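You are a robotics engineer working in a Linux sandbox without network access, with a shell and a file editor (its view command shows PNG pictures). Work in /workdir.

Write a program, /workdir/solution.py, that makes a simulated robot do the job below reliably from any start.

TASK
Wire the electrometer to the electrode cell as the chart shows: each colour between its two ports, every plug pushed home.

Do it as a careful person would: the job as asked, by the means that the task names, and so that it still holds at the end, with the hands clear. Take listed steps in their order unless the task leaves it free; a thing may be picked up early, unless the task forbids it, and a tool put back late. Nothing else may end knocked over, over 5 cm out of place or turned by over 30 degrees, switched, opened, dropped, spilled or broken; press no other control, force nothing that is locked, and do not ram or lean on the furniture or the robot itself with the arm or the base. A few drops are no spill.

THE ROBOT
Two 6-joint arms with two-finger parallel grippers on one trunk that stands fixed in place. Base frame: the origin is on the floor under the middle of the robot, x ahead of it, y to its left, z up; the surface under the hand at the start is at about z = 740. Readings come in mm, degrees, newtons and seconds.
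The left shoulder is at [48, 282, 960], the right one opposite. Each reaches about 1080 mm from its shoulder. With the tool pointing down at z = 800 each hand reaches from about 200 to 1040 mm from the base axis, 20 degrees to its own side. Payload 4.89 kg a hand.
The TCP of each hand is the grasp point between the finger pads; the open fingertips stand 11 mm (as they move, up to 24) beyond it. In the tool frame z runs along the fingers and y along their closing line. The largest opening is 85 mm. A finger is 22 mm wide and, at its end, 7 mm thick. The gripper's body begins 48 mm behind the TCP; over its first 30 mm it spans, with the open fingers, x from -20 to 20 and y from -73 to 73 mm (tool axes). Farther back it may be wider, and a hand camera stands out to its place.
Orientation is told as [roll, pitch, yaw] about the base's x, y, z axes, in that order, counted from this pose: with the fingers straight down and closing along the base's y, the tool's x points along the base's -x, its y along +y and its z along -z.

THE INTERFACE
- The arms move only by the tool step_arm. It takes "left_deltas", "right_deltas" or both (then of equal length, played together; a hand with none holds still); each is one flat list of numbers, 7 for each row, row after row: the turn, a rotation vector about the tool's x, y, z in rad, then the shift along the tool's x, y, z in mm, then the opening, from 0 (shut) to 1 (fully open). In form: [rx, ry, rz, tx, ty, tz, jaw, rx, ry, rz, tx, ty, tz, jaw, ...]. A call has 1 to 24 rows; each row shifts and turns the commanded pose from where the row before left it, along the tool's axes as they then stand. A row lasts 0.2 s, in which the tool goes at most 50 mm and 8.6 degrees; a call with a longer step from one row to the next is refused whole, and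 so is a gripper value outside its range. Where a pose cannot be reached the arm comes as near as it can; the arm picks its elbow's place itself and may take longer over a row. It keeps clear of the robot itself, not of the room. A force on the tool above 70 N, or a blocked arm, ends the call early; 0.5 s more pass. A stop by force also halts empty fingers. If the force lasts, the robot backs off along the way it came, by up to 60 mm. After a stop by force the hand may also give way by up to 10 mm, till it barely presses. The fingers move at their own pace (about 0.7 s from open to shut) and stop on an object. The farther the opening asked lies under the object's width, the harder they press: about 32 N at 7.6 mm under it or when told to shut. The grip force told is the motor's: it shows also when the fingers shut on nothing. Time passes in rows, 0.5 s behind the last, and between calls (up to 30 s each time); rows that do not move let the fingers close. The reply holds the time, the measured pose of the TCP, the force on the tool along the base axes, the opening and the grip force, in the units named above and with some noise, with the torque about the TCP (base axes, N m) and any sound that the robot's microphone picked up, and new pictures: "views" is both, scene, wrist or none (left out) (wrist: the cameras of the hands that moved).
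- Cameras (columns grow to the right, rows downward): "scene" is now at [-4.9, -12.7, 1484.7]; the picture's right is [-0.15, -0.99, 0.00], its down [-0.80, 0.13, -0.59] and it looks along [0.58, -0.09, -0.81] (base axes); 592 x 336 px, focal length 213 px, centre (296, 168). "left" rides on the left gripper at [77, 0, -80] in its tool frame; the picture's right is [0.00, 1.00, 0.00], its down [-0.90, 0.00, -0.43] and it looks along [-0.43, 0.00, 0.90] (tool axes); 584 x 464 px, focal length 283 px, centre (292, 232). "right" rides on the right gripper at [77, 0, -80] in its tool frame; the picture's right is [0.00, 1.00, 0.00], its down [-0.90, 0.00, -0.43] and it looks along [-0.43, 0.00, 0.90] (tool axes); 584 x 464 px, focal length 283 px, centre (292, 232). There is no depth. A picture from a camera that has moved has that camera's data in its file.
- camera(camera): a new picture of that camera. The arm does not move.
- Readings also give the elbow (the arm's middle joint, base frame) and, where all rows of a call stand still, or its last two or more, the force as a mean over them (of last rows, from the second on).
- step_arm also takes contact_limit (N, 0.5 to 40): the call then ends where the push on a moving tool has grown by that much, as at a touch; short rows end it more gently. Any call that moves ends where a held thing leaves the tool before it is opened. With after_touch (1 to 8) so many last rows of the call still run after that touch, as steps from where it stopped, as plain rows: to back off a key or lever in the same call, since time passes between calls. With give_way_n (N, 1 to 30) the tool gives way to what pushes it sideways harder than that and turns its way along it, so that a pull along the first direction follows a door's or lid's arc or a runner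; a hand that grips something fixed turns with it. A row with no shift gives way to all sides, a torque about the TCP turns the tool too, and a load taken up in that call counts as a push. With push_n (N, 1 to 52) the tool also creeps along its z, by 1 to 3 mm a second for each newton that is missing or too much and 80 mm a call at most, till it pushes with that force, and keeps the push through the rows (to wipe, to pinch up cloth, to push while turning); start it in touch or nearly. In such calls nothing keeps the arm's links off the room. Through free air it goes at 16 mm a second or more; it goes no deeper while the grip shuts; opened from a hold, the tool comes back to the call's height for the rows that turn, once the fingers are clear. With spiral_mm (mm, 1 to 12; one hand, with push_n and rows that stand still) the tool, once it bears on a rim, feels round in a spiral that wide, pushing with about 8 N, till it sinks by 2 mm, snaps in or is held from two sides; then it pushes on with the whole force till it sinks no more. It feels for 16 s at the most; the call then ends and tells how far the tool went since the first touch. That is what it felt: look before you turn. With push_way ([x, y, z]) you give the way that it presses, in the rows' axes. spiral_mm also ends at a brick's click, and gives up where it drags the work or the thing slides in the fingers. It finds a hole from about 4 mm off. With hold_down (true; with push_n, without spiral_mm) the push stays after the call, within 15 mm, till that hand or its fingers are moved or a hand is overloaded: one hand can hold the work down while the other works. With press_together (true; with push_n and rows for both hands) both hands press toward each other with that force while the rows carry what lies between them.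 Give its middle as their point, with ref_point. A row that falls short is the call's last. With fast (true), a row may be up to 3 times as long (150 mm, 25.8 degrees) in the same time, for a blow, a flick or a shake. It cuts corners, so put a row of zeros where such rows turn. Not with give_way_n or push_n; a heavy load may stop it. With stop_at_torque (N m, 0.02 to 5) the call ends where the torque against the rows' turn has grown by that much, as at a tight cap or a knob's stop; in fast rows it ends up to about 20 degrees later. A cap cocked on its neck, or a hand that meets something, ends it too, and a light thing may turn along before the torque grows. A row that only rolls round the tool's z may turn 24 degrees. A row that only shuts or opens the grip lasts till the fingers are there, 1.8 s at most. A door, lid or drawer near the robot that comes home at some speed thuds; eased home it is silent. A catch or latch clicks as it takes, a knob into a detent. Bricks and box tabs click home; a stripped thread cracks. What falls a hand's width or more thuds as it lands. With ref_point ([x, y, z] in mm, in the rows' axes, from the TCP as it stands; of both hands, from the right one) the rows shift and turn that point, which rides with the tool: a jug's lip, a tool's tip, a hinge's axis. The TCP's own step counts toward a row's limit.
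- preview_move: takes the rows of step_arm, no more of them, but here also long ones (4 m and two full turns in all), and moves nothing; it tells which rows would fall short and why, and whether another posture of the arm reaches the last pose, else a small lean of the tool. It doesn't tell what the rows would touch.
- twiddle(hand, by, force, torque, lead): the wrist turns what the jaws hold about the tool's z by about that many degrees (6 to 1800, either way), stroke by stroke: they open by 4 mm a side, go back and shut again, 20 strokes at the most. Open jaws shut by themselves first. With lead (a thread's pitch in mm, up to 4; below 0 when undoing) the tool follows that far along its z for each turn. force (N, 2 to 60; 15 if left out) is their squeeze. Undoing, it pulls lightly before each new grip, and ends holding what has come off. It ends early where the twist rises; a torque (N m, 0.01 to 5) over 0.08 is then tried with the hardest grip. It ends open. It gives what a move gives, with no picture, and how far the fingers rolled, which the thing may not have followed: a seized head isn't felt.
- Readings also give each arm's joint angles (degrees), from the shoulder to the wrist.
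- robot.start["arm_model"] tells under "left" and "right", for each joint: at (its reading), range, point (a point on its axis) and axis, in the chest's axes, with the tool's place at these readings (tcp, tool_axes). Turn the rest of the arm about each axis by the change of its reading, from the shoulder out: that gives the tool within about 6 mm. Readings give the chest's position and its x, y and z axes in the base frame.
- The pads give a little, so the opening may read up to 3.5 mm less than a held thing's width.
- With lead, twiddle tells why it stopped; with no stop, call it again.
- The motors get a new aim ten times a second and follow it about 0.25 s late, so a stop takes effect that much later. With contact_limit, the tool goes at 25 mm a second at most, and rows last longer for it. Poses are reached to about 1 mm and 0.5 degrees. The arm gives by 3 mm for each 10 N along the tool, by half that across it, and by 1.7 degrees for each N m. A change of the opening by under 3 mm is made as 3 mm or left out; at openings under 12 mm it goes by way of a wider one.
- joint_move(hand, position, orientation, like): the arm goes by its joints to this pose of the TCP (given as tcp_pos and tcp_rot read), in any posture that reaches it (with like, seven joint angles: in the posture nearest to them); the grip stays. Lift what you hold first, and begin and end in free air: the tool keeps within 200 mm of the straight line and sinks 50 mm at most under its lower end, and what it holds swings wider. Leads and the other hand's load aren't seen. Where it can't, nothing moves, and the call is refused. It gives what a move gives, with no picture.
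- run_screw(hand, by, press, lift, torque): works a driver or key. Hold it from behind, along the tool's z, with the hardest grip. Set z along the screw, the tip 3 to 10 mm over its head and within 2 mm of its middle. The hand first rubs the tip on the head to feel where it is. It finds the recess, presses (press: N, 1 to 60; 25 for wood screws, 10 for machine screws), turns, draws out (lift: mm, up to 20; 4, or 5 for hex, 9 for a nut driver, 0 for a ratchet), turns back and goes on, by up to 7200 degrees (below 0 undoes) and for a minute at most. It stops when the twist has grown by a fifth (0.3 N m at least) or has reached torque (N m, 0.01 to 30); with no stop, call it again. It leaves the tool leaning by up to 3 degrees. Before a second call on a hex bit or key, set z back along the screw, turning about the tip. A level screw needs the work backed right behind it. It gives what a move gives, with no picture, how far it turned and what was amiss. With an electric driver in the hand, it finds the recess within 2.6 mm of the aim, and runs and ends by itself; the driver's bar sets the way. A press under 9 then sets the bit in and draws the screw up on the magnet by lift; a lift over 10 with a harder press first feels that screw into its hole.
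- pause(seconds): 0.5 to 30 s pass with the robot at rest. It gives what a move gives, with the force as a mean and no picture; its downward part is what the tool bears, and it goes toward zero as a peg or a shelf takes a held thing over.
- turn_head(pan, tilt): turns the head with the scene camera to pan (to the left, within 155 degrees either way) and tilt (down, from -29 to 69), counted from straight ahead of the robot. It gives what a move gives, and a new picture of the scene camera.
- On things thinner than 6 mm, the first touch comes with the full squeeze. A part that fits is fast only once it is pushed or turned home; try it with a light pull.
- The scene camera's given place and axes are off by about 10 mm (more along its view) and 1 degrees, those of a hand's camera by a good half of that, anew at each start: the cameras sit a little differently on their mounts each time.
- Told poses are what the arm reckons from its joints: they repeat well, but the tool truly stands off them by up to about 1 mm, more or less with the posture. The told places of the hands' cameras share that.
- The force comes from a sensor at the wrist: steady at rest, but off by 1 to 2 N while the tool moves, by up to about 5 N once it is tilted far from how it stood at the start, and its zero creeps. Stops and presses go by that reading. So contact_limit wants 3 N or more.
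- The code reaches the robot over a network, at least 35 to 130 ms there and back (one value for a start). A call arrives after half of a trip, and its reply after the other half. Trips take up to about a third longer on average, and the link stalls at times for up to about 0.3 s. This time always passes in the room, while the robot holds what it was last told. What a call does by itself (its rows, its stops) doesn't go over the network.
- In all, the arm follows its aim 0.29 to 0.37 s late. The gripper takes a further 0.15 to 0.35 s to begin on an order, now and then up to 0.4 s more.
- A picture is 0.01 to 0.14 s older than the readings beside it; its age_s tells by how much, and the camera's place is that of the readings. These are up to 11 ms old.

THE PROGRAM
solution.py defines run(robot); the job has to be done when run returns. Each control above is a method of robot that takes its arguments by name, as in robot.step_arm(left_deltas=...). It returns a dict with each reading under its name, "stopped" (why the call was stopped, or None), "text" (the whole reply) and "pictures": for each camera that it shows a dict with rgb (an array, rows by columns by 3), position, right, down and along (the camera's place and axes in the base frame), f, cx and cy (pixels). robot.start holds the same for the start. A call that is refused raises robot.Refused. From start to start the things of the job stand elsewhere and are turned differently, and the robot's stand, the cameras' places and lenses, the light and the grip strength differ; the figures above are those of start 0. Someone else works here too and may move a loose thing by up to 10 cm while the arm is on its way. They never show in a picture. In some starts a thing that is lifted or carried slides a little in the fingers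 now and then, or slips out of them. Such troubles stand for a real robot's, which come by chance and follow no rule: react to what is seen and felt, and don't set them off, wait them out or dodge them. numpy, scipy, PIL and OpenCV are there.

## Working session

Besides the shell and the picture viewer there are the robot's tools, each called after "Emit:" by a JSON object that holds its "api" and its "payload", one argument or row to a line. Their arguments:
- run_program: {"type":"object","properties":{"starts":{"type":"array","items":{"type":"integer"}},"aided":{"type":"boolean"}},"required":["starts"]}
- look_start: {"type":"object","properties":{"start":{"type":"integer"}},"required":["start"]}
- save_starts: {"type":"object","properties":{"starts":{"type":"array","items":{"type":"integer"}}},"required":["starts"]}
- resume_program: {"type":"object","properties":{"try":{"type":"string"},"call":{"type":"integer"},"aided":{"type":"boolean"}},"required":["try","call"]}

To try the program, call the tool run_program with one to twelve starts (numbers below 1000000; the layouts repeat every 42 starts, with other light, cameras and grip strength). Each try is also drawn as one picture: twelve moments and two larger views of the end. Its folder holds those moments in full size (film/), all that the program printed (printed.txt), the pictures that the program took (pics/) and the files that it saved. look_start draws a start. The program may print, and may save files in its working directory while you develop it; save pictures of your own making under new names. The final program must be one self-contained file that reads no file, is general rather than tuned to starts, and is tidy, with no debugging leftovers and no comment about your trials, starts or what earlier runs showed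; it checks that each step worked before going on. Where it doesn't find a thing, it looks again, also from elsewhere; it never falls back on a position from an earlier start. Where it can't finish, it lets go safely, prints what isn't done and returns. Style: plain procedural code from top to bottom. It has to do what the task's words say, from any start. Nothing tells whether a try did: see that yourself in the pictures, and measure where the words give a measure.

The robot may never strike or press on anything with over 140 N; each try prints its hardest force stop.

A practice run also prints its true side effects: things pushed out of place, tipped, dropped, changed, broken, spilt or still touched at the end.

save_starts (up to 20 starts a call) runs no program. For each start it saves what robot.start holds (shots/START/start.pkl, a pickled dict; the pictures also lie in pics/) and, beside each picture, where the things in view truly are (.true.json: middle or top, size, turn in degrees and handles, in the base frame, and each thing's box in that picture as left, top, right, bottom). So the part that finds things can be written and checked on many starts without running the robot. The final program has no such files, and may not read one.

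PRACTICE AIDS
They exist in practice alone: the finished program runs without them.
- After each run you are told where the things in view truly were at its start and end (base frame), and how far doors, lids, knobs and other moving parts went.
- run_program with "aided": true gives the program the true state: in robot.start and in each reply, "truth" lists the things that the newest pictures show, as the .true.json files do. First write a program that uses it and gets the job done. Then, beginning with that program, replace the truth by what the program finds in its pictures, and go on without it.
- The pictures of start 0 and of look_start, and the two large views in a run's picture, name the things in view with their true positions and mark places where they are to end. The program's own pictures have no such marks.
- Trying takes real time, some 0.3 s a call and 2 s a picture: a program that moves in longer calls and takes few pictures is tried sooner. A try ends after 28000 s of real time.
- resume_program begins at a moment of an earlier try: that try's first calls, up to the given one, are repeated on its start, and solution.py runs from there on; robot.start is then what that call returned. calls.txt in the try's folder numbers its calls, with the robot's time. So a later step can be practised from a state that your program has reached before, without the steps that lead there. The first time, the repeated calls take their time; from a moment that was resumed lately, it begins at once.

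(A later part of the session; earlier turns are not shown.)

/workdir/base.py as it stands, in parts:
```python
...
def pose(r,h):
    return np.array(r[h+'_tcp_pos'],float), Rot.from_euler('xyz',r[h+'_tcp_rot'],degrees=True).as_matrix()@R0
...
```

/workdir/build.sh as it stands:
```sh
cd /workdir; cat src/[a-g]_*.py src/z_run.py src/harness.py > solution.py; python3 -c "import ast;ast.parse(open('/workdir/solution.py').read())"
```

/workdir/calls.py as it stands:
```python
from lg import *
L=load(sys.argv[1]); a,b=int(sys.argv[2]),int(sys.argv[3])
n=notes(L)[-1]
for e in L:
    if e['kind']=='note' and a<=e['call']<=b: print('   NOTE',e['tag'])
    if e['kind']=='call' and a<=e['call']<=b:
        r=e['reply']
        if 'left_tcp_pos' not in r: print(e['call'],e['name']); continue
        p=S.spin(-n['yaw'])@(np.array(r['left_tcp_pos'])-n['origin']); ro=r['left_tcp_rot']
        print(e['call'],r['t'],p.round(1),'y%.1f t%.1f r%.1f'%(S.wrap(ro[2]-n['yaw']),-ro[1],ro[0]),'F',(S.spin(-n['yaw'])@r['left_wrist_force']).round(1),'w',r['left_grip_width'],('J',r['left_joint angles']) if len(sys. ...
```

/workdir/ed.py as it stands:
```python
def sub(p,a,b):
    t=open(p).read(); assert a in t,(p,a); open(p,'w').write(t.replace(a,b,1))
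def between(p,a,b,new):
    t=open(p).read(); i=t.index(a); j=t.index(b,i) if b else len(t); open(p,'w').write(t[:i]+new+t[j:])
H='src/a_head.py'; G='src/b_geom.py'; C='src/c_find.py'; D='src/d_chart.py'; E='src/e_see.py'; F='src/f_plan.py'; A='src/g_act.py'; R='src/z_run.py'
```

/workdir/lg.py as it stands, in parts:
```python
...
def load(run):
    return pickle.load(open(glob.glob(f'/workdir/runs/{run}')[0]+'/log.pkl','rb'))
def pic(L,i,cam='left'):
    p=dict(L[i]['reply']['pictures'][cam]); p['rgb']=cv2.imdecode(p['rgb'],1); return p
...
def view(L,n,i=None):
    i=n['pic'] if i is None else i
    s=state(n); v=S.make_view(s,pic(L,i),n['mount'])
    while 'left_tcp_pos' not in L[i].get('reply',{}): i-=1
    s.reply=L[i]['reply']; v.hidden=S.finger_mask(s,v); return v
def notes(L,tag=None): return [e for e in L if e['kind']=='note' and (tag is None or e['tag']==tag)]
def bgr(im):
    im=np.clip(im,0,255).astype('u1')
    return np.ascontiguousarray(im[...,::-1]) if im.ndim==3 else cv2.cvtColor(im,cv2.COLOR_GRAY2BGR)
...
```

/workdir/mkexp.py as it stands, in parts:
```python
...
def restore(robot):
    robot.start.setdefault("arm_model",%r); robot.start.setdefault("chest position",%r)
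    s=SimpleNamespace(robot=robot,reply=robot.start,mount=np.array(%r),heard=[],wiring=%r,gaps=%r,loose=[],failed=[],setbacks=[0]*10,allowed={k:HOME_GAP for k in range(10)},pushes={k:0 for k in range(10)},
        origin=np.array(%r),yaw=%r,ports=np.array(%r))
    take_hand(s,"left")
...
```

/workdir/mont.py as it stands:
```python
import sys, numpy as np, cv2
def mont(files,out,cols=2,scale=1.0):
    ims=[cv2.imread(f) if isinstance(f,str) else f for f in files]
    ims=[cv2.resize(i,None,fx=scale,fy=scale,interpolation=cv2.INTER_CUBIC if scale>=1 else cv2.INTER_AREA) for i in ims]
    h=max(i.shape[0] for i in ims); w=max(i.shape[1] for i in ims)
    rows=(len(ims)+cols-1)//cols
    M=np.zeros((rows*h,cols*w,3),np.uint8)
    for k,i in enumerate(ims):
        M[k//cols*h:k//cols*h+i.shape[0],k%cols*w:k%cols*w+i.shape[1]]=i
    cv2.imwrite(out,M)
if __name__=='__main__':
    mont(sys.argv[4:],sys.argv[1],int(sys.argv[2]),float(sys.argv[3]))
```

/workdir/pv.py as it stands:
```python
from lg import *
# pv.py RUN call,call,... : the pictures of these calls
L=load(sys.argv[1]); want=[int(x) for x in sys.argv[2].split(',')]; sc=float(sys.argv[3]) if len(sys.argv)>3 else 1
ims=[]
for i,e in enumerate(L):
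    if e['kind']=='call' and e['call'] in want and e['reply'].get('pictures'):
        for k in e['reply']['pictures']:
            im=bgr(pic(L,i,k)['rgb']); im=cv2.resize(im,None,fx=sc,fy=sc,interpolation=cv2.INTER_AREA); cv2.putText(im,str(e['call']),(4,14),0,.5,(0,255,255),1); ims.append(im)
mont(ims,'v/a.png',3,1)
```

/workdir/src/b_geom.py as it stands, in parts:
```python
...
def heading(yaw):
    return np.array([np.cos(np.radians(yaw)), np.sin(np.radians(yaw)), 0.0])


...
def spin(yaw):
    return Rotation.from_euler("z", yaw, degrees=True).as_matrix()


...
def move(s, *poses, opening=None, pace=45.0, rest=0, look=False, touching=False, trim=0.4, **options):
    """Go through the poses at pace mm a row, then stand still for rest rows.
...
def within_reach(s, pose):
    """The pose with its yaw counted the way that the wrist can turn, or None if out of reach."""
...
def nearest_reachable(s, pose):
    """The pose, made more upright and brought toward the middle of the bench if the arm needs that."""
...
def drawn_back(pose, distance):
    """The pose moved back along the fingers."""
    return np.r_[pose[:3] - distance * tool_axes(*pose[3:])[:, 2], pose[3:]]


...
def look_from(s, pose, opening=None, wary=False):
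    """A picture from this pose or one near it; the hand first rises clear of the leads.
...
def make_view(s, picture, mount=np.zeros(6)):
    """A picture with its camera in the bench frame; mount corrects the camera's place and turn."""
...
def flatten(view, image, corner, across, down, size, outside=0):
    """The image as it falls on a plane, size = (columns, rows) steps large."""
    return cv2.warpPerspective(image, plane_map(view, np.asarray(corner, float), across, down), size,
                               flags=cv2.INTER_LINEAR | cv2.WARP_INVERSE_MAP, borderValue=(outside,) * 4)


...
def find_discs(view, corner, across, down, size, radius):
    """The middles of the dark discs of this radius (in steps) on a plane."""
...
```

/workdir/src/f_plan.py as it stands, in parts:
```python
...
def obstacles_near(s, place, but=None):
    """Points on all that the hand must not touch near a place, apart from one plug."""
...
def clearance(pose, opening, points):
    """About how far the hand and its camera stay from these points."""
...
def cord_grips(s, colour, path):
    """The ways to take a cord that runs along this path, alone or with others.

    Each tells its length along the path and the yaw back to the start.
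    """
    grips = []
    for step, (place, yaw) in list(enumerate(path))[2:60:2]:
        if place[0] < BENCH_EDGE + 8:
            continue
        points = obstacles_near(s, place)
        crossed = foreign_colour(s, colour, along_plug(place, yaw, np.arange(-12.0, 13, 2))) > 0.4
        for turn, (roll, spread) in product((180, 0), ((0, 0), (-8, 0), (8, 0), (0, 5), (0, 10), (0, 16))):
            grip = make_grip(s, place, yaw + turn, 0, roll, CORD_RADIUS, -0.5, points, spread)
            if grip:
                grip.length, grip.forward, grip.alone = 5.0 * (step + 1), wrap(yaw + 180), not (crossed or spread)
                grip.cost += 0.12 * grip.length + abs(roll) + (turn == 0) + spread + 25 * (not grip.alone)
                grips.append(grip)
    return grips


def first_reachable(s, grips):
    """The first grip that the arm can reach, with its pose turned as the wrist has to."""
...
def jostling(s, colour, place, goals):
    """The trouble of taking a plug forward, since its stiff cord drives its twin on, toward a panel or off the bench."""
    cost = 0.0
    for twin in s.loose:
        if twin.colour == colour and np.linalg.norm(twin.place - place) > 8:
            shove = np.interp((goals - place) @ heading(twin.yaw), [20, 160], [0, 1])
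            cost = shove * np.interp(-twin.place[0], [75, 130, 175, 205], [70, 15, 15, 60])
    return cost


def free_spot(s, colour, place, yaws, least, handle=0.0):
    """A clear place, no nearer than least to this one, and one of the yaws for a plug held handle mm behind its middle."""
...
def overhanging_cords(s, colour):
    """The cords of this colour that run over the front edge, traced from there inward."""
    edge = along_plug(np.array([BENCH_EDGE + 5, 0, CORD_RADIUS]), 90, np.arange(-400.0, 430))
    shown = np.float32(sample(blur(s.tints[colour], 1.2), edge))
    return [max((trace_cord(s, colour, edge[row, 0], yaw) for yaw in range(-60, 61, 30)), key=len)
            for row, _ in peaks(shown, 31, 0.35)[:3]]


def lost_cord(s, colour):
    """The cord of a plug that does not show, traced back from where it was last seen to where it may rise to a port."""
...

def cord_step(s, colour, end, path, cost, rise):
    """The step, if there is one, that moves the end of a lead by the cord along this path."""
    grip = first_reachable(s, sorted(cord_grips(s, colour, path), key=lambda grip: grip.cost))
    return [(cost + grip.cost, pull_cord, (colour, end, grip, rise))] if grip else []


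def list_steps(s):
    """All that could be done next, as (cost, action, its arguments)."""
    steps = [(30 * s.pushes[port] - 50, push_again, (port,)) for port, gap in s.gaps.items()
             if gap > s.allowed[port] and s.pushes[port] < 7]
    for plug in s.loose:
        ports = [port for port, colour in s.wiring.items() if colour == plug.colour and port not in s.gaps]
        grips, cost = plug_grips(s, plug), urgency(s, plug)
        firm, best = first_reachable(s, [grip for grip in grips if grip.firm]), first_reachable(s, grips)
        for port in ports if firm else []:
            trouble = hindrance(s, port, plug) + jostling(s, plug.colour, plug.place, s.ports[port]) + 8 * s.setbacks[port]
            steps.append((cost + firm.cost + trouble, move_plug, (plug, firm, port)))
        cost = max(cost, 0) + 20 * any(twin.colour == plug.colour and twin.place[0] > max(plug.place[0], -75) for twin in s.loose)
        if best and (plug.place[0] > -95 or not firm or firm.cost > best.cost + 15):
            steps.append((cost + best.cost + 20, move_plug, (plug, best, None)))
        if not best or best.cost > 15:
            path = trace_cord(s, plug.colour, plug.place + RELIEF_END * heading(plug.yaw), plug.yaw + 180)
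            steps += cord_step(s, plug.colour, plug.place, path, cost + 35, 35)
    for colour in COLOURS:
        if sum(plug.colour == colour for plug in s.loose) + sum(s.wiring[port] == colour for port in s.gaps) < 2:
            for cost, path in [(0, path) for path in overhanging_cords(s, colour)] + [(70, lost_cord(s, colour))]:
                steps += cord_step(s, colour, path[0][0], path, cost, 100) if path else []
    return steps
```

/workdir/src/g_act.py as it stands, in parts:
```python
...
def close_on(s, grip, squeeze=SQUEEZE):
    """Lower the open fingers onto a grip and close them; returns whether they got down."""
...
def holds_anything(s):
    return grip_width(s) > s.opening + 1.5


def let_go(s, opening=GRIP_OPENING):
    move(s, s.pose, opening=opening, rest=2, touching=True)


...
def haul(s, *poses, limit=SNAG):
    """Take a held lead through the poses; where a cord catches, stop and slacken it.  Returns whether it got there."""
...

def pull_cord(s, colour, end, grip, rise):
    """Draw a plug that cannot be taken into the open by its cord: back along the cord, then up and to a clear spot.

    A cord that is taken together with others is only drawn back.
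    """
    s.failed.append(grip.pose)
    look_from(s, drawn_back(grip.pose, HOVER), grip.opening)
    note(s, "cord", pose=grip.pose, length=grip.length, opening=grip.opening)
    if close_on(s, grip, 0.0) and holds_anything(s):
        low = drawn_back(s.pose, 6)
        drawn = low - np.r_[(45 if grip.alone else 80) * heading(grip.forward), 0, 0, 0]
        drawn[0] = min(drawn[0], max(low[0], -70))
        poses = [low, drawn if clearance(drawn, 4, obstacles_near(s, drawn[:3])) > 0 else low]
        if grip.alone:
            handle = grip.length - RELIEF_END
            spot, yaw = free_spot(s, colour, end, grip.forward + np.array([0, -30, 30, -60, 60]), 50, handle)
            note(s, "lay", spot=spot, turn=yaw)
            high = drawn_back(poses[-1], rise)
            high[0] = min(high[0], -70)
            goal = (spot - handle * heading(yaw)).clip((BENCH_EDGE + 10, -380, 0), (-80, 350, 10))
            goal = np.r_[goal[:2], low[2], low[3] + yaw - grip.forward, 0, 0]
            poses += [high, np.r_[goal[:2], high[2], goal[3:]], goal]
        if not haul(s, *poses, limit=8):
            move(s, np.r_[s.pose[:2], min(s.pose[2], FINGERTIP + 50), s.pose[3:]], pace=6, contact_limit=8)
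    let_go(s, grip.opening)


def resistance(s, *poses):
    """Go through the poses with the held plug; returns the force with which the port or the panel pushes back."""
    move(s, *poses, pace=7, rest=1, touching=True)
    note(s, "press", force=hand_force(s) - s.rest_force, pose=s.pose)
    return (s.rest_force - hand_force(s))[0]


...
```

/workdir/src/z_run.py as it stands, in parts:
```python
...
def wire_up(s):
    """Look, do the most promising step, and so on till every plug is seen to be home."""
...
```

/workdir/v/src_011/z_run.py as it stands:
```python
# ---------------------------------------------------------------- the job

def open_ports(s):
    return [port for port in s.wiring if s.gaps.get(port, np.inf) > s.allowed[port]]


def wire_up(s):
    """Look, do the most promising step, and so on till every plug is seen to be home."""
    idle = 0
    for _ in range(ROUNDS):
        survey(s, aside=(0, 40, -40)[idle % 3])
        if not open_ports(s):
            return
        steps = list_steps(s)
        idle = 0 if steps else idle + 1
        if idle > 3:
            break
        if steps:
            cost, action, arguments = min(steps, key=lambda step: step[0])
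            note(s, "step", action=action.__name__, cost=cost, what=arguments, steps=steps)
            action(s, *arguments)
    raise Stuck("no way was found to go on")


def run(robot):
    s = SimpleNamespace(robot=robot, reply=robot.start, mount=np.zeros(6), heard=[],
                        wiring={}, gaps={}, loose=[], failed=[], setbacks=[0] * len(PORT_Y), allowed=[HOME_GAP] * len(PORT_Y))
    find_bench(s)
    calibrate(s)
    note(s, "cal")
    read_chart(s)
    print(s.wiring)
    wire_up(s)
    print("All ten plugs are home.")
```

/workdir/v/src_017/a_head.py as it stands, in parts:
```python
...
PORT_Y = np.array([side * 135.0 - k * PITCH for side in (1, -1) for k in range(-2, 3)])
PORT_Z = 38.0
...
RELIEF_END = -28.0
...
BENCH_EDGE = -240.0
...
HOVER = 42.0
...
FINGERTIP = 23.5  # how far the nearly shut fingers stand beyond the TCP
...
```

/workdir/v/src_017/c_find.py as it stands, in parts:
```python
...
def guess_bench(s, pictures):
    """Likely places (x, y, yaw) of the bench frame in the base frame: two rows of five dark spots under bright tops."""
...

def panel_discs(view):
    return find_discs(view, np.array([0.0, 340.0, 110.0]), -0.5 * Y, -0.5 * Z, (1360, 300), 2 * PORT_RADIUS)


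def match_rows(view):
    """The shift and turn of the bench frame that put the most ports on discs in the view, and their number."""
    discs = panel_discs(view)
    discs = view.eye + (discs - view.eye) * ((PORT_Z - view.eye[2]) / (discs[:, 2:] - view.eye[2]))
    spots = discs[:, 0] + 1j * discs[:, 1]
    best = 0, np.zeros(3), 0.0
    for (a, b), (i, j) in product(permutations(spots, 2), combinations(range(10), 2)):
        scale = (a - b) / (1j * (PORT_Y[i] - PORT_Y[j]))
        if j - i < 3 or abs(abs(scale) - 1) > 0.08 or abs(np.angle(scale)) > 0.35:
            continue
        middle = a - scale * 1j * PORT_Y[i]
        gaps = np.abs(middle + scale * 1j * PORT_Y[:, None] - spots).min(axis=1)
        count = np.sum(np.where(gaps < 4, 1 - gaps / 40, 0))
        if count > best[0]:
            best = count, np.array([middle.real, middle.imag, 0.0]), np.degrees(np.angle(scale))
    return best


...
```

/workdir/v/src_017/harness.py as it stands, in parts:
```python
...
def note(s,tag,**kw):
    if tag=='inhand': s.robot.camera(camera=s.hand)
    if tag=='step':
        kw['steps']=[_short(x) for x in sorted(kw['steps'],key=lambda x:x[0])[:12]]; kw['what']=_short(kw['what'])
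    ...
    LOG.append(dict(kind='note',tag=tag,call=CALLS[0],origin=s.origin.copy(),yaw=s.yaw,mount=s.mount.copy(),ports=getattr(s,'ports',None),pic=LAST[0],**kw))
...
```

View /workdir/v/a.png

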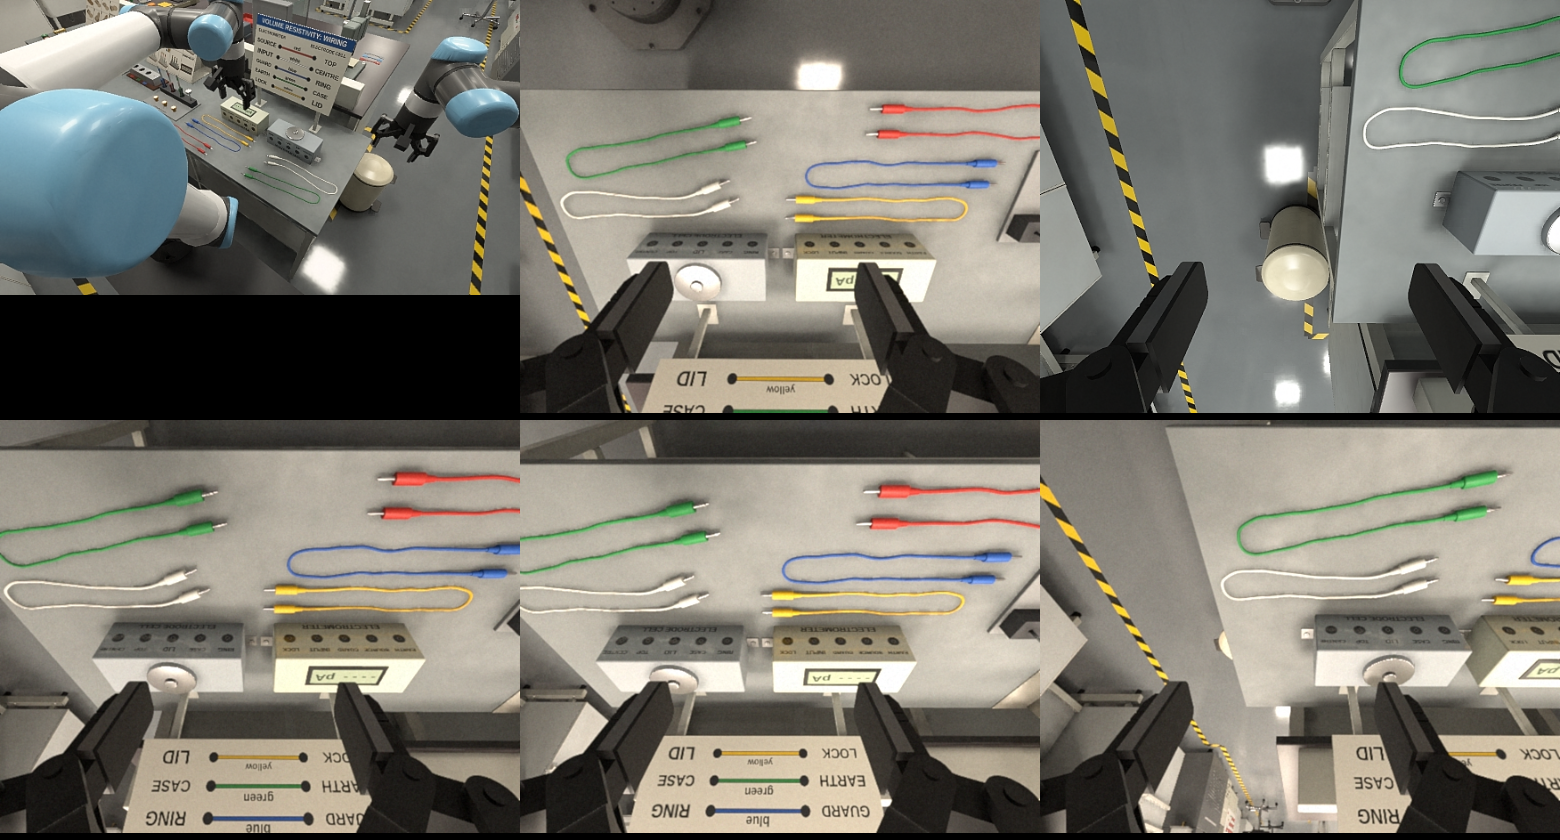

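```bash
cd /workdir && cat > t30.py <<'E'
from lg import *
L=load('019_start18')
st=L[0]['reply']
pics=[pic(L,0,k) for k in st['pictures']]
g=S.guess_bench(None,pics); print(g)
s=NS(origin=np.array([g[0][0],g[0][1],740.]),yaw=g[0][2])
ims=[]
for i in [i for i,e in enumerate(L) if e['kind']=='call' and e['reply'].get('pictures')][:2]:
    v=S.make_view(s,pic(L,i)); d=S.panel_discs(v); print(len(d),S.match_rows(v)); print(d.round(1).tolist())
    im=S.flatten(v,v.rgb,np.array([0.0, 340.0, 110.0]), -0.5 * S.Y, -0.5 * S.Z, (1360, 300)); im=bgr(im*1.3)
    for p in d: cv2.circle(im,(int((340-p[1])*2),int((110-p[2])*2)),3,(0,0,255),-1)
    ims.append(im)
mont(ims,'v/a.png',1,1)
E
python3 t30.py
```

```text
[(np.float64(553.0), np.float64(467.0), np.float64(0.0)), (np.float64(571.0), np.float64(197.0), np.float64(0.0)), (np.float64(742.0), np.float64(50.0), np.float64(87.0))]
5 (np.float64(4.9824340838208965), array([  36.66972767, -272.41562234,    0.        ]), np.float64(-0.5482505053385035))
[[0.0, -82.8, 75.0], [0.0, -119.9, 75.0], [0.0, -45.6, 75.3], [0.0, -157.2, 74.2], [0.0, -194.6, 73.9]]
7 (np.float64(4.983634801943675), array([39.04647622, -4.16820764,  0.        ]), np.float64(-0.5864810758160008))
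[[0.0, -79.4, 71.5], [0.0, -41.9, 71.6], [0.0, -117.0, 71.3], [0.0, -192.4, 70.5], [0.0, -154.8, 70.8], [0.0, 27.6, 4.7], [0.0, 61.0, 4.8]]
```

View /workdir/v/a.png

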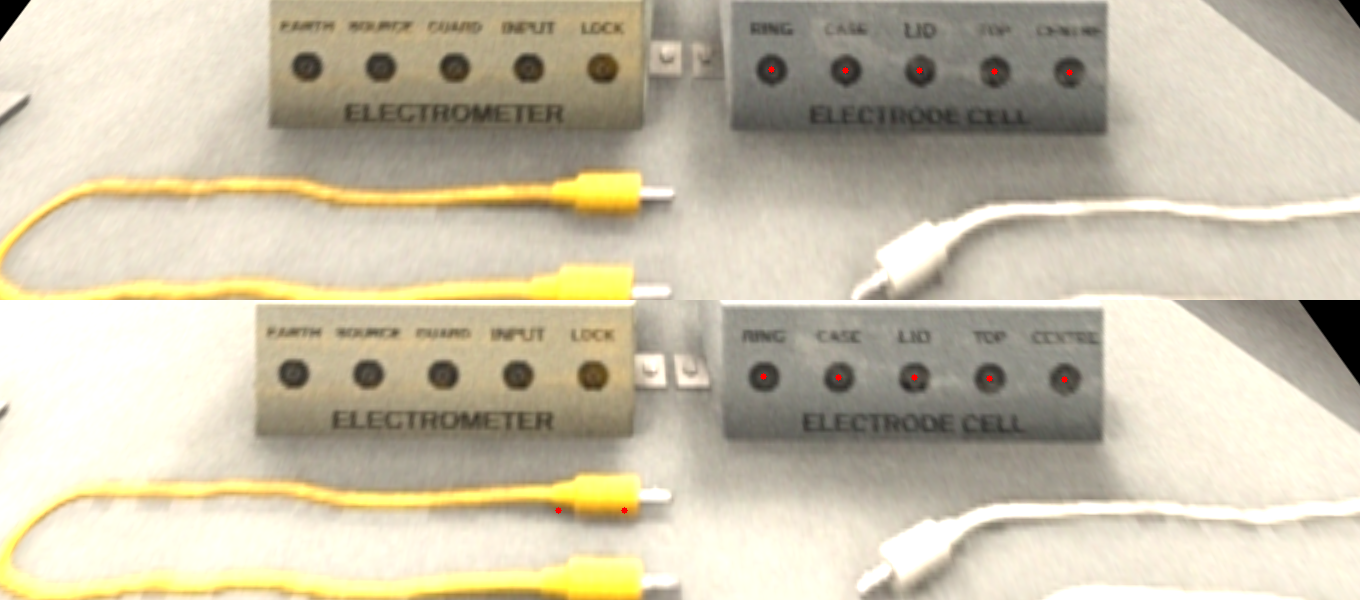

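```bash
cd /workdir && cat > e2.py <<'E'
from ed import *
sub(C,'''def panel_discs(view):
    return find_discs(view, np.array([0.0, 340.0, 110.0]), -0.5 * Y''','''def panel_discs(view, x=0.0):
    """The discs of a port's size on the upright plane at this x."""
    rise = x * (PORT_Z - view.eye[2]) / (0.0 - view.eye[0]) * 0
    return find_discs(view, np.array([x, 340.0, 110.0]), -0.5 * Y''')
sub(C,'''    rise = x * (PORT_Z - view.eye[2]) / (0.0 - view.eye[0]) * 0
''','')
sub(C,'''    discs = panel_discs(view)
    discs = view.eye + (discs - view.eye) * ((PORT_Z - view.eye[2]) / (discs[:, 2:] - view.eye[2]))
    spots = discs[:, 0] + 1j * discs[:, 1]
''','''    discs = np.vstack([panel_discs(view, x) for x in (0.0, 30.0, -30.0, 60.0)])
    discs = view.eye + (discs - view.eye) * ((PORT_Z - view.eye[2]) / (discs[:, 2:] - view.eye[2]))
    spots = discs[:, 0] + 1j * discs[:, 1]
    spots = np.array([spot for k, spot in enumerate(spots) if np.abs(spots[:k] - spot).min(initial=np.inf) > 6])
''')
E
python3 e2.py; sh build.sh; cat > t31.py <<'E'
from lg import *
import time
for run in sorted(glob.glob('runs/019_*')+glob.glob('runs/017_*')):
    L=load(run[5:]); i=[i for i,e in enumerate(L) if e['kind']=='call' and e['reply'].get('pictures')][0]
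    N=notes(L)
    o,y=(N[0]['origin'],N[0]['yaw']) if N else (np.array([592.,463,740]),0.)
    g=S.guess_bench(None,[pic(L,0,k) for k in L[0]['reply']['pictures']])
    errs=[(S.spin(-y)@(np.array([*q[:2],740])-o))[:2].round().tolist()+[round(q[2]-y)] for q in g]
    out=[]; t=time.time()
    for dx,dy,dyaw in ((0,0,0),(-50,20,5),(40,-20,-5),(-80,0,0)):
        s=NS(origin=o+S.spin(y)@np.array([dx,dy,0.]),yaw=y+dyaw)
        c,sh,tw=S.match_rows(S.make_view(s,pic(L,i))); out.append('%.1f'%c)
    print(run[5:],errs[0],out,'%.1fs'%((time.time()-t)/4))
E
python3 t31.py
```

```text
017_start0 [0.0, -6.0, 0] ['9.9', '9.9', '9.9', '9.9'] 0.6s
017_start10 [-5.0, -11.0, 0] ['9.9', '9.9', '9.9', '9.9'] 1.1s
017_start11 [4.0, 2.0, 0] ['10.0', '10.0', '10.0', '10.0'] 1.4s
017_start12 [-7.0, 3.0, 0] ['9.9', '9.9', '9.9', '10.0'] 1.1s
017_start23 [0.0, 2.0, 0] ['10.0', '10.0', '9.9', '10.0'] 1.2s
017_start27 [1.0, -3.0, 0] ['9.9', '9.9', '9.8', '9.9'] 0.7s
017_start4 [-5.0, 1.0, 0] ['9.9', '9.9', '9.9', '9.9'] 1.0s
017_start5 [7.0, 1.0, 0] ['9.9', '9.9', '9.9', '9.9'] 1.1s
017_start6 [-0.0, -1.0, 0] ['10.0', '9.9', '9.9', '10.0'] 1.1s
017_start7 [-7.0, -22.0, 0] ['10.0', '10.0', '9.9', '10.0'] 0.6s
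017_start8 [1.0, 8.0, 0] ['9.9', '9.9', '9.9', '6.0'] 0.6s
017_start9 [-2.0, 8.0, 0] ['9.9', '9.9', '9.9', '9.8'] 0.6s
019_start1 [5.0, -9.0, 0] ['9.9', '9.9', '9.9', '9.9'] 0.7s
019_start13 [-17.0, 1.0, 0] ['10.0', '9.9', '10.0', '10.0'] 0.6s
019_start14 [-3.0, -17.0, 0] ['9.9', '9.9', '9.9', '9.9'] 0.5s
019_start15 [-11.0, 2.0, 0] ['9.9', '9.9', '9.9', '9.9'] 0.6s
019_start16 [6.0, 19.0, 0] ['10.0', '10.0', '9.9', '5.0'] 0.5s
019_start17 [-5.0, 5.0, 0] ['9.9', '9.9', '10.0', '9.9'] 0.5s
019_start18 [-39.0, 4.0, 0] ['9.9', '9.9', '9.9', '9.9'] 0.6s
019_start19 [-4.0, -5.0, 0] ['10.0', '9.9', '10.0', '9.9'] 0.6s
019_start2 [-4.0, -2.0, 0] ['9.9', '9.9', '9.9', '9.9'] 0.4s
019_start20 [7.0, 18.0, 0] ['10.0', '10.0', '10.0', '10.0'] 0.4s
019_start21 [-0.0, 0.0, 0] ['9.9', '9.9', '9.9', '9.9'] 0.7s
019_start3 [4.0, -6.0, 0] ['9.9', '9.9', '9.9', '9.9'] 1.0s
```

```bash
cd /workdir && python3 calls.py 019_start13 243 287 | grep -v NOTE | cut -c1-150; python3 - <<'E'
from lg import *
L=load('019_start13')
n=notes(L)[-1]
for e in L:
    if e['kind']=='call' and e['call'] in (242,243,250,251,263,264,270,271,278,279,285,286) and e['reply'].get('truth'):
        print(e['call'],[(t['name'][:11],(S.spin(-n['yaw'])@(np.array(t['centre'])-n['origin'])).round().tolist()) for t in e['reply']['truth'] if t['name'].startswith('yellow')])
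E
```

```text
243 1290.0 [ -57.9 -175.1  249.6] y0.2 t-9.9 r0.1 F [-0.2  0.6 -0.5] w 20.8  
244 1295.9 [-138.4   88.3   69.5] y-94.2 t0.1 r-0.3 F [ 0.1 -0.1 -0.2] w 20.8  
245 1298.7 [-138.2   87.8   28.3] y-94.1 t-0.0 r-0.2 F [0.5 0.1 1.5] w 21.2  
246 1300.4 [-137.3   88.    28.4] y-94.1 t-0.1 r0.1 F [ 1.3 -0.   2.1] w 12.8  
247 1311.5 [-179.2  234.5   36.3] y-90.2 t0.3 r0.0 F [ 0.6 -0.6 -0.3] w 12.8  
248 1312.8 [-179.2  234.5   28.5] y-90.2 t0.3 r0.0 F [ 0.1 -0.8 -0.1] w 12.8  
249 1314.1 [-180.   234.8   28.8] y-90.2 t-0.4 r0.1 F [-0.4 -0.1 -0.3] w 21.6  
250 1325.8 [-57.7 174.  250. ] y-0.1 t-10.2 r0.2 F [-0.1  0.6 -0.1] w 21.6  
251 1340.7 [ -57.8 -175.2  249.3] y-0.1 t-10.2 r0.2 F [ 0.2  0.8 -0.5] w 21.6  
252 1345.0 [-114.5  134.1   65.8] y-70.2 t8.2 r0.0 F [ 0.4 -0.7 -1. ] w 21.6  
253 1347.8 [-112.   130.1   25.7] y-70.6 t8.1 r0.1 F [ 0.6 -0.6  2.1] w 21.6  
254 1349.7 [-112.   130.1   25.9] y-70.6 t8.0 r0.1 F [ 0.1 -0.6  1.8] w 12.8  
255 1352.2 [-126.5  169.5   29.3] y-70.6 t8.0 r0.1 F [ 0.3 -0.7 -1.5] w 12.8  
256 1362.1 [-55.4  48.9  57.1] y0.1 t8.0 r0.0 F [ 0.3 -0.8 -0.7] w 12.8  
257 1363.2 [-55.4  48.9  57.4] y0.1 t8.0 r0.0 F [ 0.4 -0.8 -0.6] w 12.8  
258 camera
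259 1364.9 [-42.8  49.6  56.5] y0.1 t7.8 r0.1 F [-3.3 -0.3 -0.3] w 12.8  
260 1366.0 [-39.8  49.6  56.5] y0.1 t7.9 r0.0 F [-4.2 -0.6  0.4] w 12.8  
261 1367.2 [-32.4  50.   56.6] y0.1 t6.8 r0.0 F [-20.6  -1.3   1.1] w 12.8  ['heard: snap']
262 1368.7 [-32.6  49.9  56.4] y-0.0 t8.2 r0.2 F [ 0.5 -1.1 -0.4] w 21.6  
263 1379.1 [-58.7 174.6 249.7] y-0.1 t-10.0 r0.0 F [ 0.5  0.5 -0.3] w 21.6  
264 1394.0 [ -58.3 -174.9  249.6] y-0.1 t-10.0 r0.0 F [ 0.3  1.  -0.4] w 21.6  
265 1401.1 [-221.7  102.5   64.1] y155.2 t-0.3 r-0.1 F [ 0.5 -0.4 -0.5] w 11.5  
266 1403.7 [-221.2  102.6   24.8] y155.1 t-0.2 r-0.1 F [-0.2 -0.9  3.6] w 11.5  
267 1405.9 [-221.4  102.1   24.6] y155.1 t-0.1 r-0.2 F [ 0.6 -1.   5. ] w 2.3  
268 1419.1 [-131.2  116.7   28.8] y155.1 t-0.1 r-0.2 F [-0.1 -0.2  0. ] w 2.3  
269 1420.3 [-131.4  116.7   28.8] y155.1 t-0.1 r-0.2 F [-0.1  0.  -0.2] w 12.4  
270 1431.0 [-58.2 174.1 250.4] y0.1 t-10.0 r0.0 F [-0.1  0.7 -0.3] w 21.6  
271 1445.9 [ -57.2 -174.9  249.7] y0.1 t-10.0 r0.0 F [ 0.2  0.9 -0.4] w 21.6  
272 1448.9 [  4.8  91.9 150.1] y0.1 t-0.1 r0.0 F [ 0.3 -0.1 -0.2] w 21.6  
273 1452.4 [-28.8  92.   97.4] y-0.0 t8.0 r0.1 F [ 0.4 -1.  -0.2] w 21.6  
274 1455.8 [-25.   92.   56.4] y-0.0 t8.0 r0.1 F [ 0.6 -0.9 -0.6] w 21.6  
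275 1458.1 [-25.2  92.5  56.5] y0.2 t8.0 r0.3 F [-1.7  1.6 -0.2] w 12.8  
276 1458.9 [-25.1  92.7  56.5] y0.2 t7.6 r0.2 F [-13.5  -0.1   2.5] w 12.8  
277 1459.8 [-24.8  92.9  56.6] y0.2 t7.2 r0.1 F [-23.1  -1.3   3.2] w 12.8  
278 1461.3 [-26.   92.7  57.2] y-0.3 t7.9 r0.1 F [ 0.3 -1.1 -0.7] w 21.6  
279 1470.8 [-58.7 174.8 250.4] y0.1 t-9.7 r0.0 F [-0.3  0.6 -0.8] w 21.6  
280 1485.7 [ -59.2 -175.5  250.2] y0.1 t-9.7 r0.0 F [ 0.3  0.6 -0.4] w 21.6  
281 1493.6 [-191.4  114.9   65.2] y144.9 t-0.0 r0.4 F [-0.  -0.3 -0.3] w 11.5  
282 1496.2 [-191.5  114.9   24.9] y144.8 t0.4 r-0.2 F [-0.1 -0.1  2.3] w 11.5  
283 1498.0 [-191.6  114.6   24.7] y144.8 t0.4 r-0.1 F [-0.6 -0.7  2.2] w 2.1  
284 1511.3 [-104.6  126.9   29. ] y144.8 t0.4 r-0.2 F [ 0.1 -0.2  0. ] w 2.1  
285 1512.5 [-103.6  127.    29. ] y144.8 t-0.1 r-0.1 F [ 0.1 -0.  -0.1] w 12.0  
286 1522.9 [-57.9 175.1 249.8] y0.1 t-10.0 r-0.1 F [-0.1  0.6 -0.5] w 21.2  
287 1537.8 [ -58.2 -174.8  249.8] y0.1 t-9.9 r-0.1 F [-0.1  0.8 -0.4] w 21.2  
242 [('yellow test', [-126.0, 260.0, 6.0]), ('yellow plug', [-112.0, 113.0, 8.0]), ('yellow plug', [-138.0, 91.0, 8.0])]
243 [('yellow test', [-126.0, 260.0, 6.0]), ('yellow plug', [-112.0, 113.0, 8.0]), ('yellow plug', [-138.0, 91.0, 8.0])]
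250 [('yellow test', [-116.0, 285.0, 5.0]), ('yellow plug', [-107.0, 114.0, 8.0]), ('yellow plug', [-205.0, 187.0, 7.0])]
251 [('yellow test', [-116.0, 285.0, 5.0]), ('yellow plug', [-107.0, 114.0, 8.0]), ('yellow plug', [-205.0, 187.0, 7.0])]
263 [('yellow test', [-213.0, 98.0, -46.0]), ('yellow plug', [-13.0, 49.0, 39.0]), ('yellow plug', [-258.0, 108.0, -271.0])]
264 [('yellow test', [-213.0, 98.0, -46.0]), ('yellow plug', [-13.0, 49.0, 39.0]), ('yellow plug', [-258.0, 108.0, -271.0])]
270 [('yellow test', [-194.0, 115.0, -40.0]), ('yellow plug', [-13.0, 49.0, 39.0]), ('yellow plug', [-236.0, 142.0, -270.0])]
271 [('yellow test', [-194.0, 115.0, -40.0]), ('yellow plug', [-13.0, 49.0, 39.0]), ('yellow plug', [-236.0, 142.0, -270.0])]
278 [('yellow test', [-194.0, 115.0, -40.0]), ('yellow plug', [-13.0, 49.0, 39.0]), ('yellow plug', [-236.0, 142.0, -270.0])]
279 [('yellow test', [-194.0, 115.0, -40.0]), ('yellow plug', [-13.0, 49.0, 39.0]), ('yellow plug', [-236.0, 142.0, -270.0])]
285 [('yellow test', [-168.0, 112.0, -0.0]), ('yellow plug', [-13.0, 49.0, 39.0]), ('yellow plug', [-260.0, 118.0, -187.0])]
286 [('yellow test', [-191.0, 124.0, -46.0]), ('yellow plug', [-13.0, 49.0, 39.0]), ('yellow plug', [-230.0, 152.0, -284.0])]
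```

```bash
cd /workdir && python3 - <<'E'
from lg import *
L=load('019_start13')
for n in notes(L,'step'):
    if n['call'] in (243,251):
        print(n['call'],[(c,p.round().tolist(),round(y)) for c,p,y,_ in n['loose']]); print('\n'.join(n['steps'][:7]))
E
python3 pv.py 019_start13 242,250,263 0.9
```

```text
243 [('yellow', [-138.0, 94.0, 6.0], -94), ('yellow', [-116.0, 123.0, 6.0], -73)]
(61.36 move_plug (yellow@[-138, 94]/-94 grip(c17 t0 r0 l4) None))
(71.60 pull_cord (yellow [-115.9, 123.1, 6.5] grip(c13 t0 r0 l-0) 35))
(83.20 pull_cord (yellow [-137.8, 94.2, 6.5] grip(c24 t0 r0 l-0) 35))
(112.28 move_plug (yellow@[-116, 123]/-73 grip(c68 t0 r0 l4) None))
251 [('yellow', [-202.0, 189.0, 6.0], -134), ('yellow', [-108.0, 116.0, 6.0], -70)]
(-14.03 move_plug (yellow@[-108, 116]/-70 grip(c3 t8 r0 l0) 4))
(27.32 move_plug (yellow@[-202, 189]/-134 grip(c1 t8 r0 l0) 7))
(32.95 move_plug (yellow@[-202, 189]/-134 grip(c1 t8 r0 l0) 4))
(36.01 move_plug (yellow@[-108, 116]/-70 grip(c3 t8 r0 l0) 7))
```

View /workdir/v/a.png

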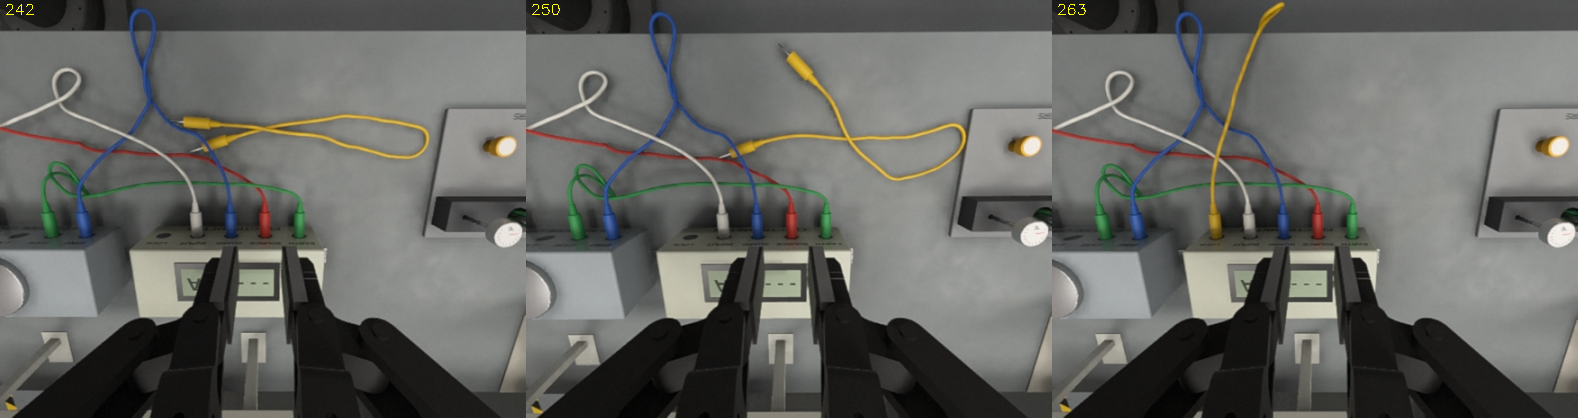

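```bash
cd /workdir && cat > e3.py <<'E'
from ed import *
sub(F,'''            shove = np.interp((goals - place) @ heading(twin.yaw), [20, 160], [0, 1])
''','''            on_the_brink = np.interp(-(twin.place + 60 * heading(twin.yaw))[0], [215, 245], [0, 1])
            shove = np.interp((goals - place) @ heading(twin.yaw), [20, 160], [on_the_brink, 1])
''')
between(F,'def cord_step(','def list_steps','''def cord_step(s, colour, path, cost, action, *more):
    """The step, if there is one, that does this with a grip on the cord along this path."""
    grip = first_reachable(s, sorted(cord_grips(s, colour, path), key=lambda grip: grip.cost))
    return [(cost + grip.cost, action, (colour, grip, *more))] if grip else []


''')
sub(F,"steps += cord_step(s, plug.colour, plug.place, path, cost + 35, 35)","steps += cord_step(s, plug.colour, path, cost + 35, pull_cord, plug.place, 35)")
sub(F,'''            for cost, path in [(0, path) for path in overhanging_cords(s, colour)] + [(70, lost_cord(s, colour))]:
                steps += cord_step(s, colour, path[0][0], path, cost, 100) if path else []
''','''            for path in overhanging_cords(s, colour):
                steps += cord_step(s, colour, path[:20], 0, fetch_up)
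            path = lost_cord(s, colour)
            steps += cord_step(s, colour, path, 70, pull_cord, path[0][0], 100) if path else []
''')
sub(F,"list(enumerate(path))[2:60:2]","list(enumerate(path))[2:60:2]")
between(A,'def pull_cord(','def resistance','''def take_cord(s, grip):
    """Grip a cord; returns whether it is held."""
    s.failed.append(grip.pose)
    look_from(s, drawn_back(grip.pose, HOVER), grip.opening)
    note(s, "cord", pose=grip.pose, length=grip.length, opening=grip.opening)
    return close_on(s, grip, 0.0) and holds_anything(s)


def trail_cord(s, *poses):
    """Take the held cord through the poses; if it catches, lower it where it is."""
    if not haul(s, *poses, limit=8):
        above = np.r_[min(s.pose[0], -70), s.pose[1:]]
        move(s, above, np.r_[above[:2], min(above[2], FINGERTIP + 50), above[3:]], pace=12, contact_limit=8)


def pull_cord(s, colour, grip, end, rise):
    """Draw a plug that cannot be taken into the open by its cord: back along the cord, then up and to a clear spot.

    A cord that is taken together with others is only drawn back.
    """
    if take_cord(s, grip):
        low = drawn_back(s.pose, 6)
        drawn = low - np.r_[(45 if grip.alone else 80) * heading(grip.forward), 0, 0, 0]
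        drawn[0] = min(drawn[0], max(low[0], -70))
        poses = [low, drawn if clearance(drawn, 4, obstacles_near(s, drawn[:3])) > 0 else low]
        if grip.alone:
            handle = grip.length - RELIEF_END
            spot, yaw = free_spot(s, colour, end, grip.forward + np.array([0, -30, 30, -60, 60]), 50, handle)
            note(s, "lay", spot=spot, turn=yaw)
            high = drawn_back(poses[-1], rise)
            high[0] = min(high[0], -70)
            goal = (spot - handle * heading(yaw)).clip((BENCH_EDGE + 10, -380, 0), (-80, 350, 10))
            goal = np.r_[goal[:2], low[2], low[3] + yaw - grip.forward, 0, 0]
            poses += [high, np.r_[goal[:2], high[2], goal[3:]], goal]
        trail_cord(s, *poses)
    let_go(s, grip.opening)


def fetch_up(s, colour, grip):
    """Haul up a plug that hangs over the front edge, high enough that it cannot slide back, and trail it inward."""
    if take_cord(s, grip):
        _, edge, _, yaw, _, _ = s.pose
        anchor = next((PORT_Y[port] for port in s.gaps if s.wiring[port] == colour), edge)
        side = np.sign(anchor - edge if abs(anchor - edge) > 60 else 0.1 - anchor)
        haul(s, drawn_back(s.pose, 110), nearest_reachable(s, [10, anchor, 280, yaw, 0, 0]), limit=8)
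        aside = np.r_[-90, np.clip(anchor + 190 * side, -330, 330), 130, yaw - 45 * side, 0, 0]
        aside = aside if within_reach(s, aside) is not None and abs(within_reach(s, aside)[3] - aside[3]) < 1 else np.r_[aside[:3], yaw, 0, 0]
        note(s, "fetched", pose=s.pose, aside=aside)
        trail_cord(s, aside, aside - (0, 0, 85, 0, 0, 0))
    let_go(s, grip.opening)


''')
E
python3 e3.py; cat > body2.py <<'E'

def run(robot):
    s=restore(robot)
    s.gaps[4]=0.0
    s.failed=[np.zeros(6)]
    global ROUNDS
    ROUNDS=6
    try:
        wire_up(s)
        print('done')
    except Stuck as e: print('stuck',e)
E
python3 mkexp.py 019_start13 264 body2.py && python3 -c "import solution"
```

```text
(no output)
```

Emit:
{"api": "resume_program", "payload": {
  "try": "019_start13",
  "call": 264,
  "aided": true
}}

```text
start 13: the program ran to its end; ended at 1635 s after 31 calls; force stops 0; side effects: none; picture: runs/020_start13/film.png
truly, at the start (base frame, mm): red test lead middle [822.0, 336.0, 743.0]; red plug middle [734.0, 200.0, 746.0], turned -48.0 degrees; red plug middle [706.0, 223.0, 746.0], turned 152.0 degrees; white test lead middle [504.0, -127.0, 744.0]; white plug middle [620.0, -21.0, 747.0], turned 164.0 degrees; white plug middle [646.0, -43.0, 746.0], turned -50.0 degrees; blue test lead middle [799.0, 212.0, 743.0]; blue plug middle [903.0, 336.0, 746.0], turned 118.0 degrees; blue plug middle [927.0, 310.0, 746.0], turned -38.0 degrees; green test lead middle [557.0, -96.0, 744.0]; green plug middle [559.0, 67.0, 746.0], turned 0.0 degrees; green plug middle [596.0, 59.0, 746.0], turned -11.0 degrees; yellow test lead middle [861.0, 187.0, 743.0]; yellow plug middle [776.0, 49.0, 746.0], turned 156.0 degrees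; yellow plug middle [747.0, 71.0, 746.0], turned 148.0 degrees
truly, at the end (base frame, mm): red test lead middle [650.0, 33.0, 764.0]; red plug middle [616.0, -129.0, 778.0], turned 44.0 degrees; red plug middle [867.0, 123.0, 778.0], turned -131.0 degrees; white test lead middle [616.0, 31.0, 766.0]; white plug middle [586.0, -160.0, 778.0], turned 45.0 degrees; white plug middle [807.0, 62.0, 778.0], turned -135.0 degrees; blue test lead middle [674.0, 117.0, 756.0]; blue plug middle [837.0, 92.0, 778.0], turned 33.0 degrees; blue plug middle [707.0, -38.0, 778.0], turned -135.0 degrees; green test lead middle [716.0, 42.0, 769.0]; green plug middle [677.0, -68.0, 778.0], turned 46.0 degrees; yellow test lead middle [599.0, 118.0, 701.0]; yellow plug middle [776.0, 32.0, 778.0], turned 46.0 degrees
stuck no way was found to go on
real 236 cpu 28
```

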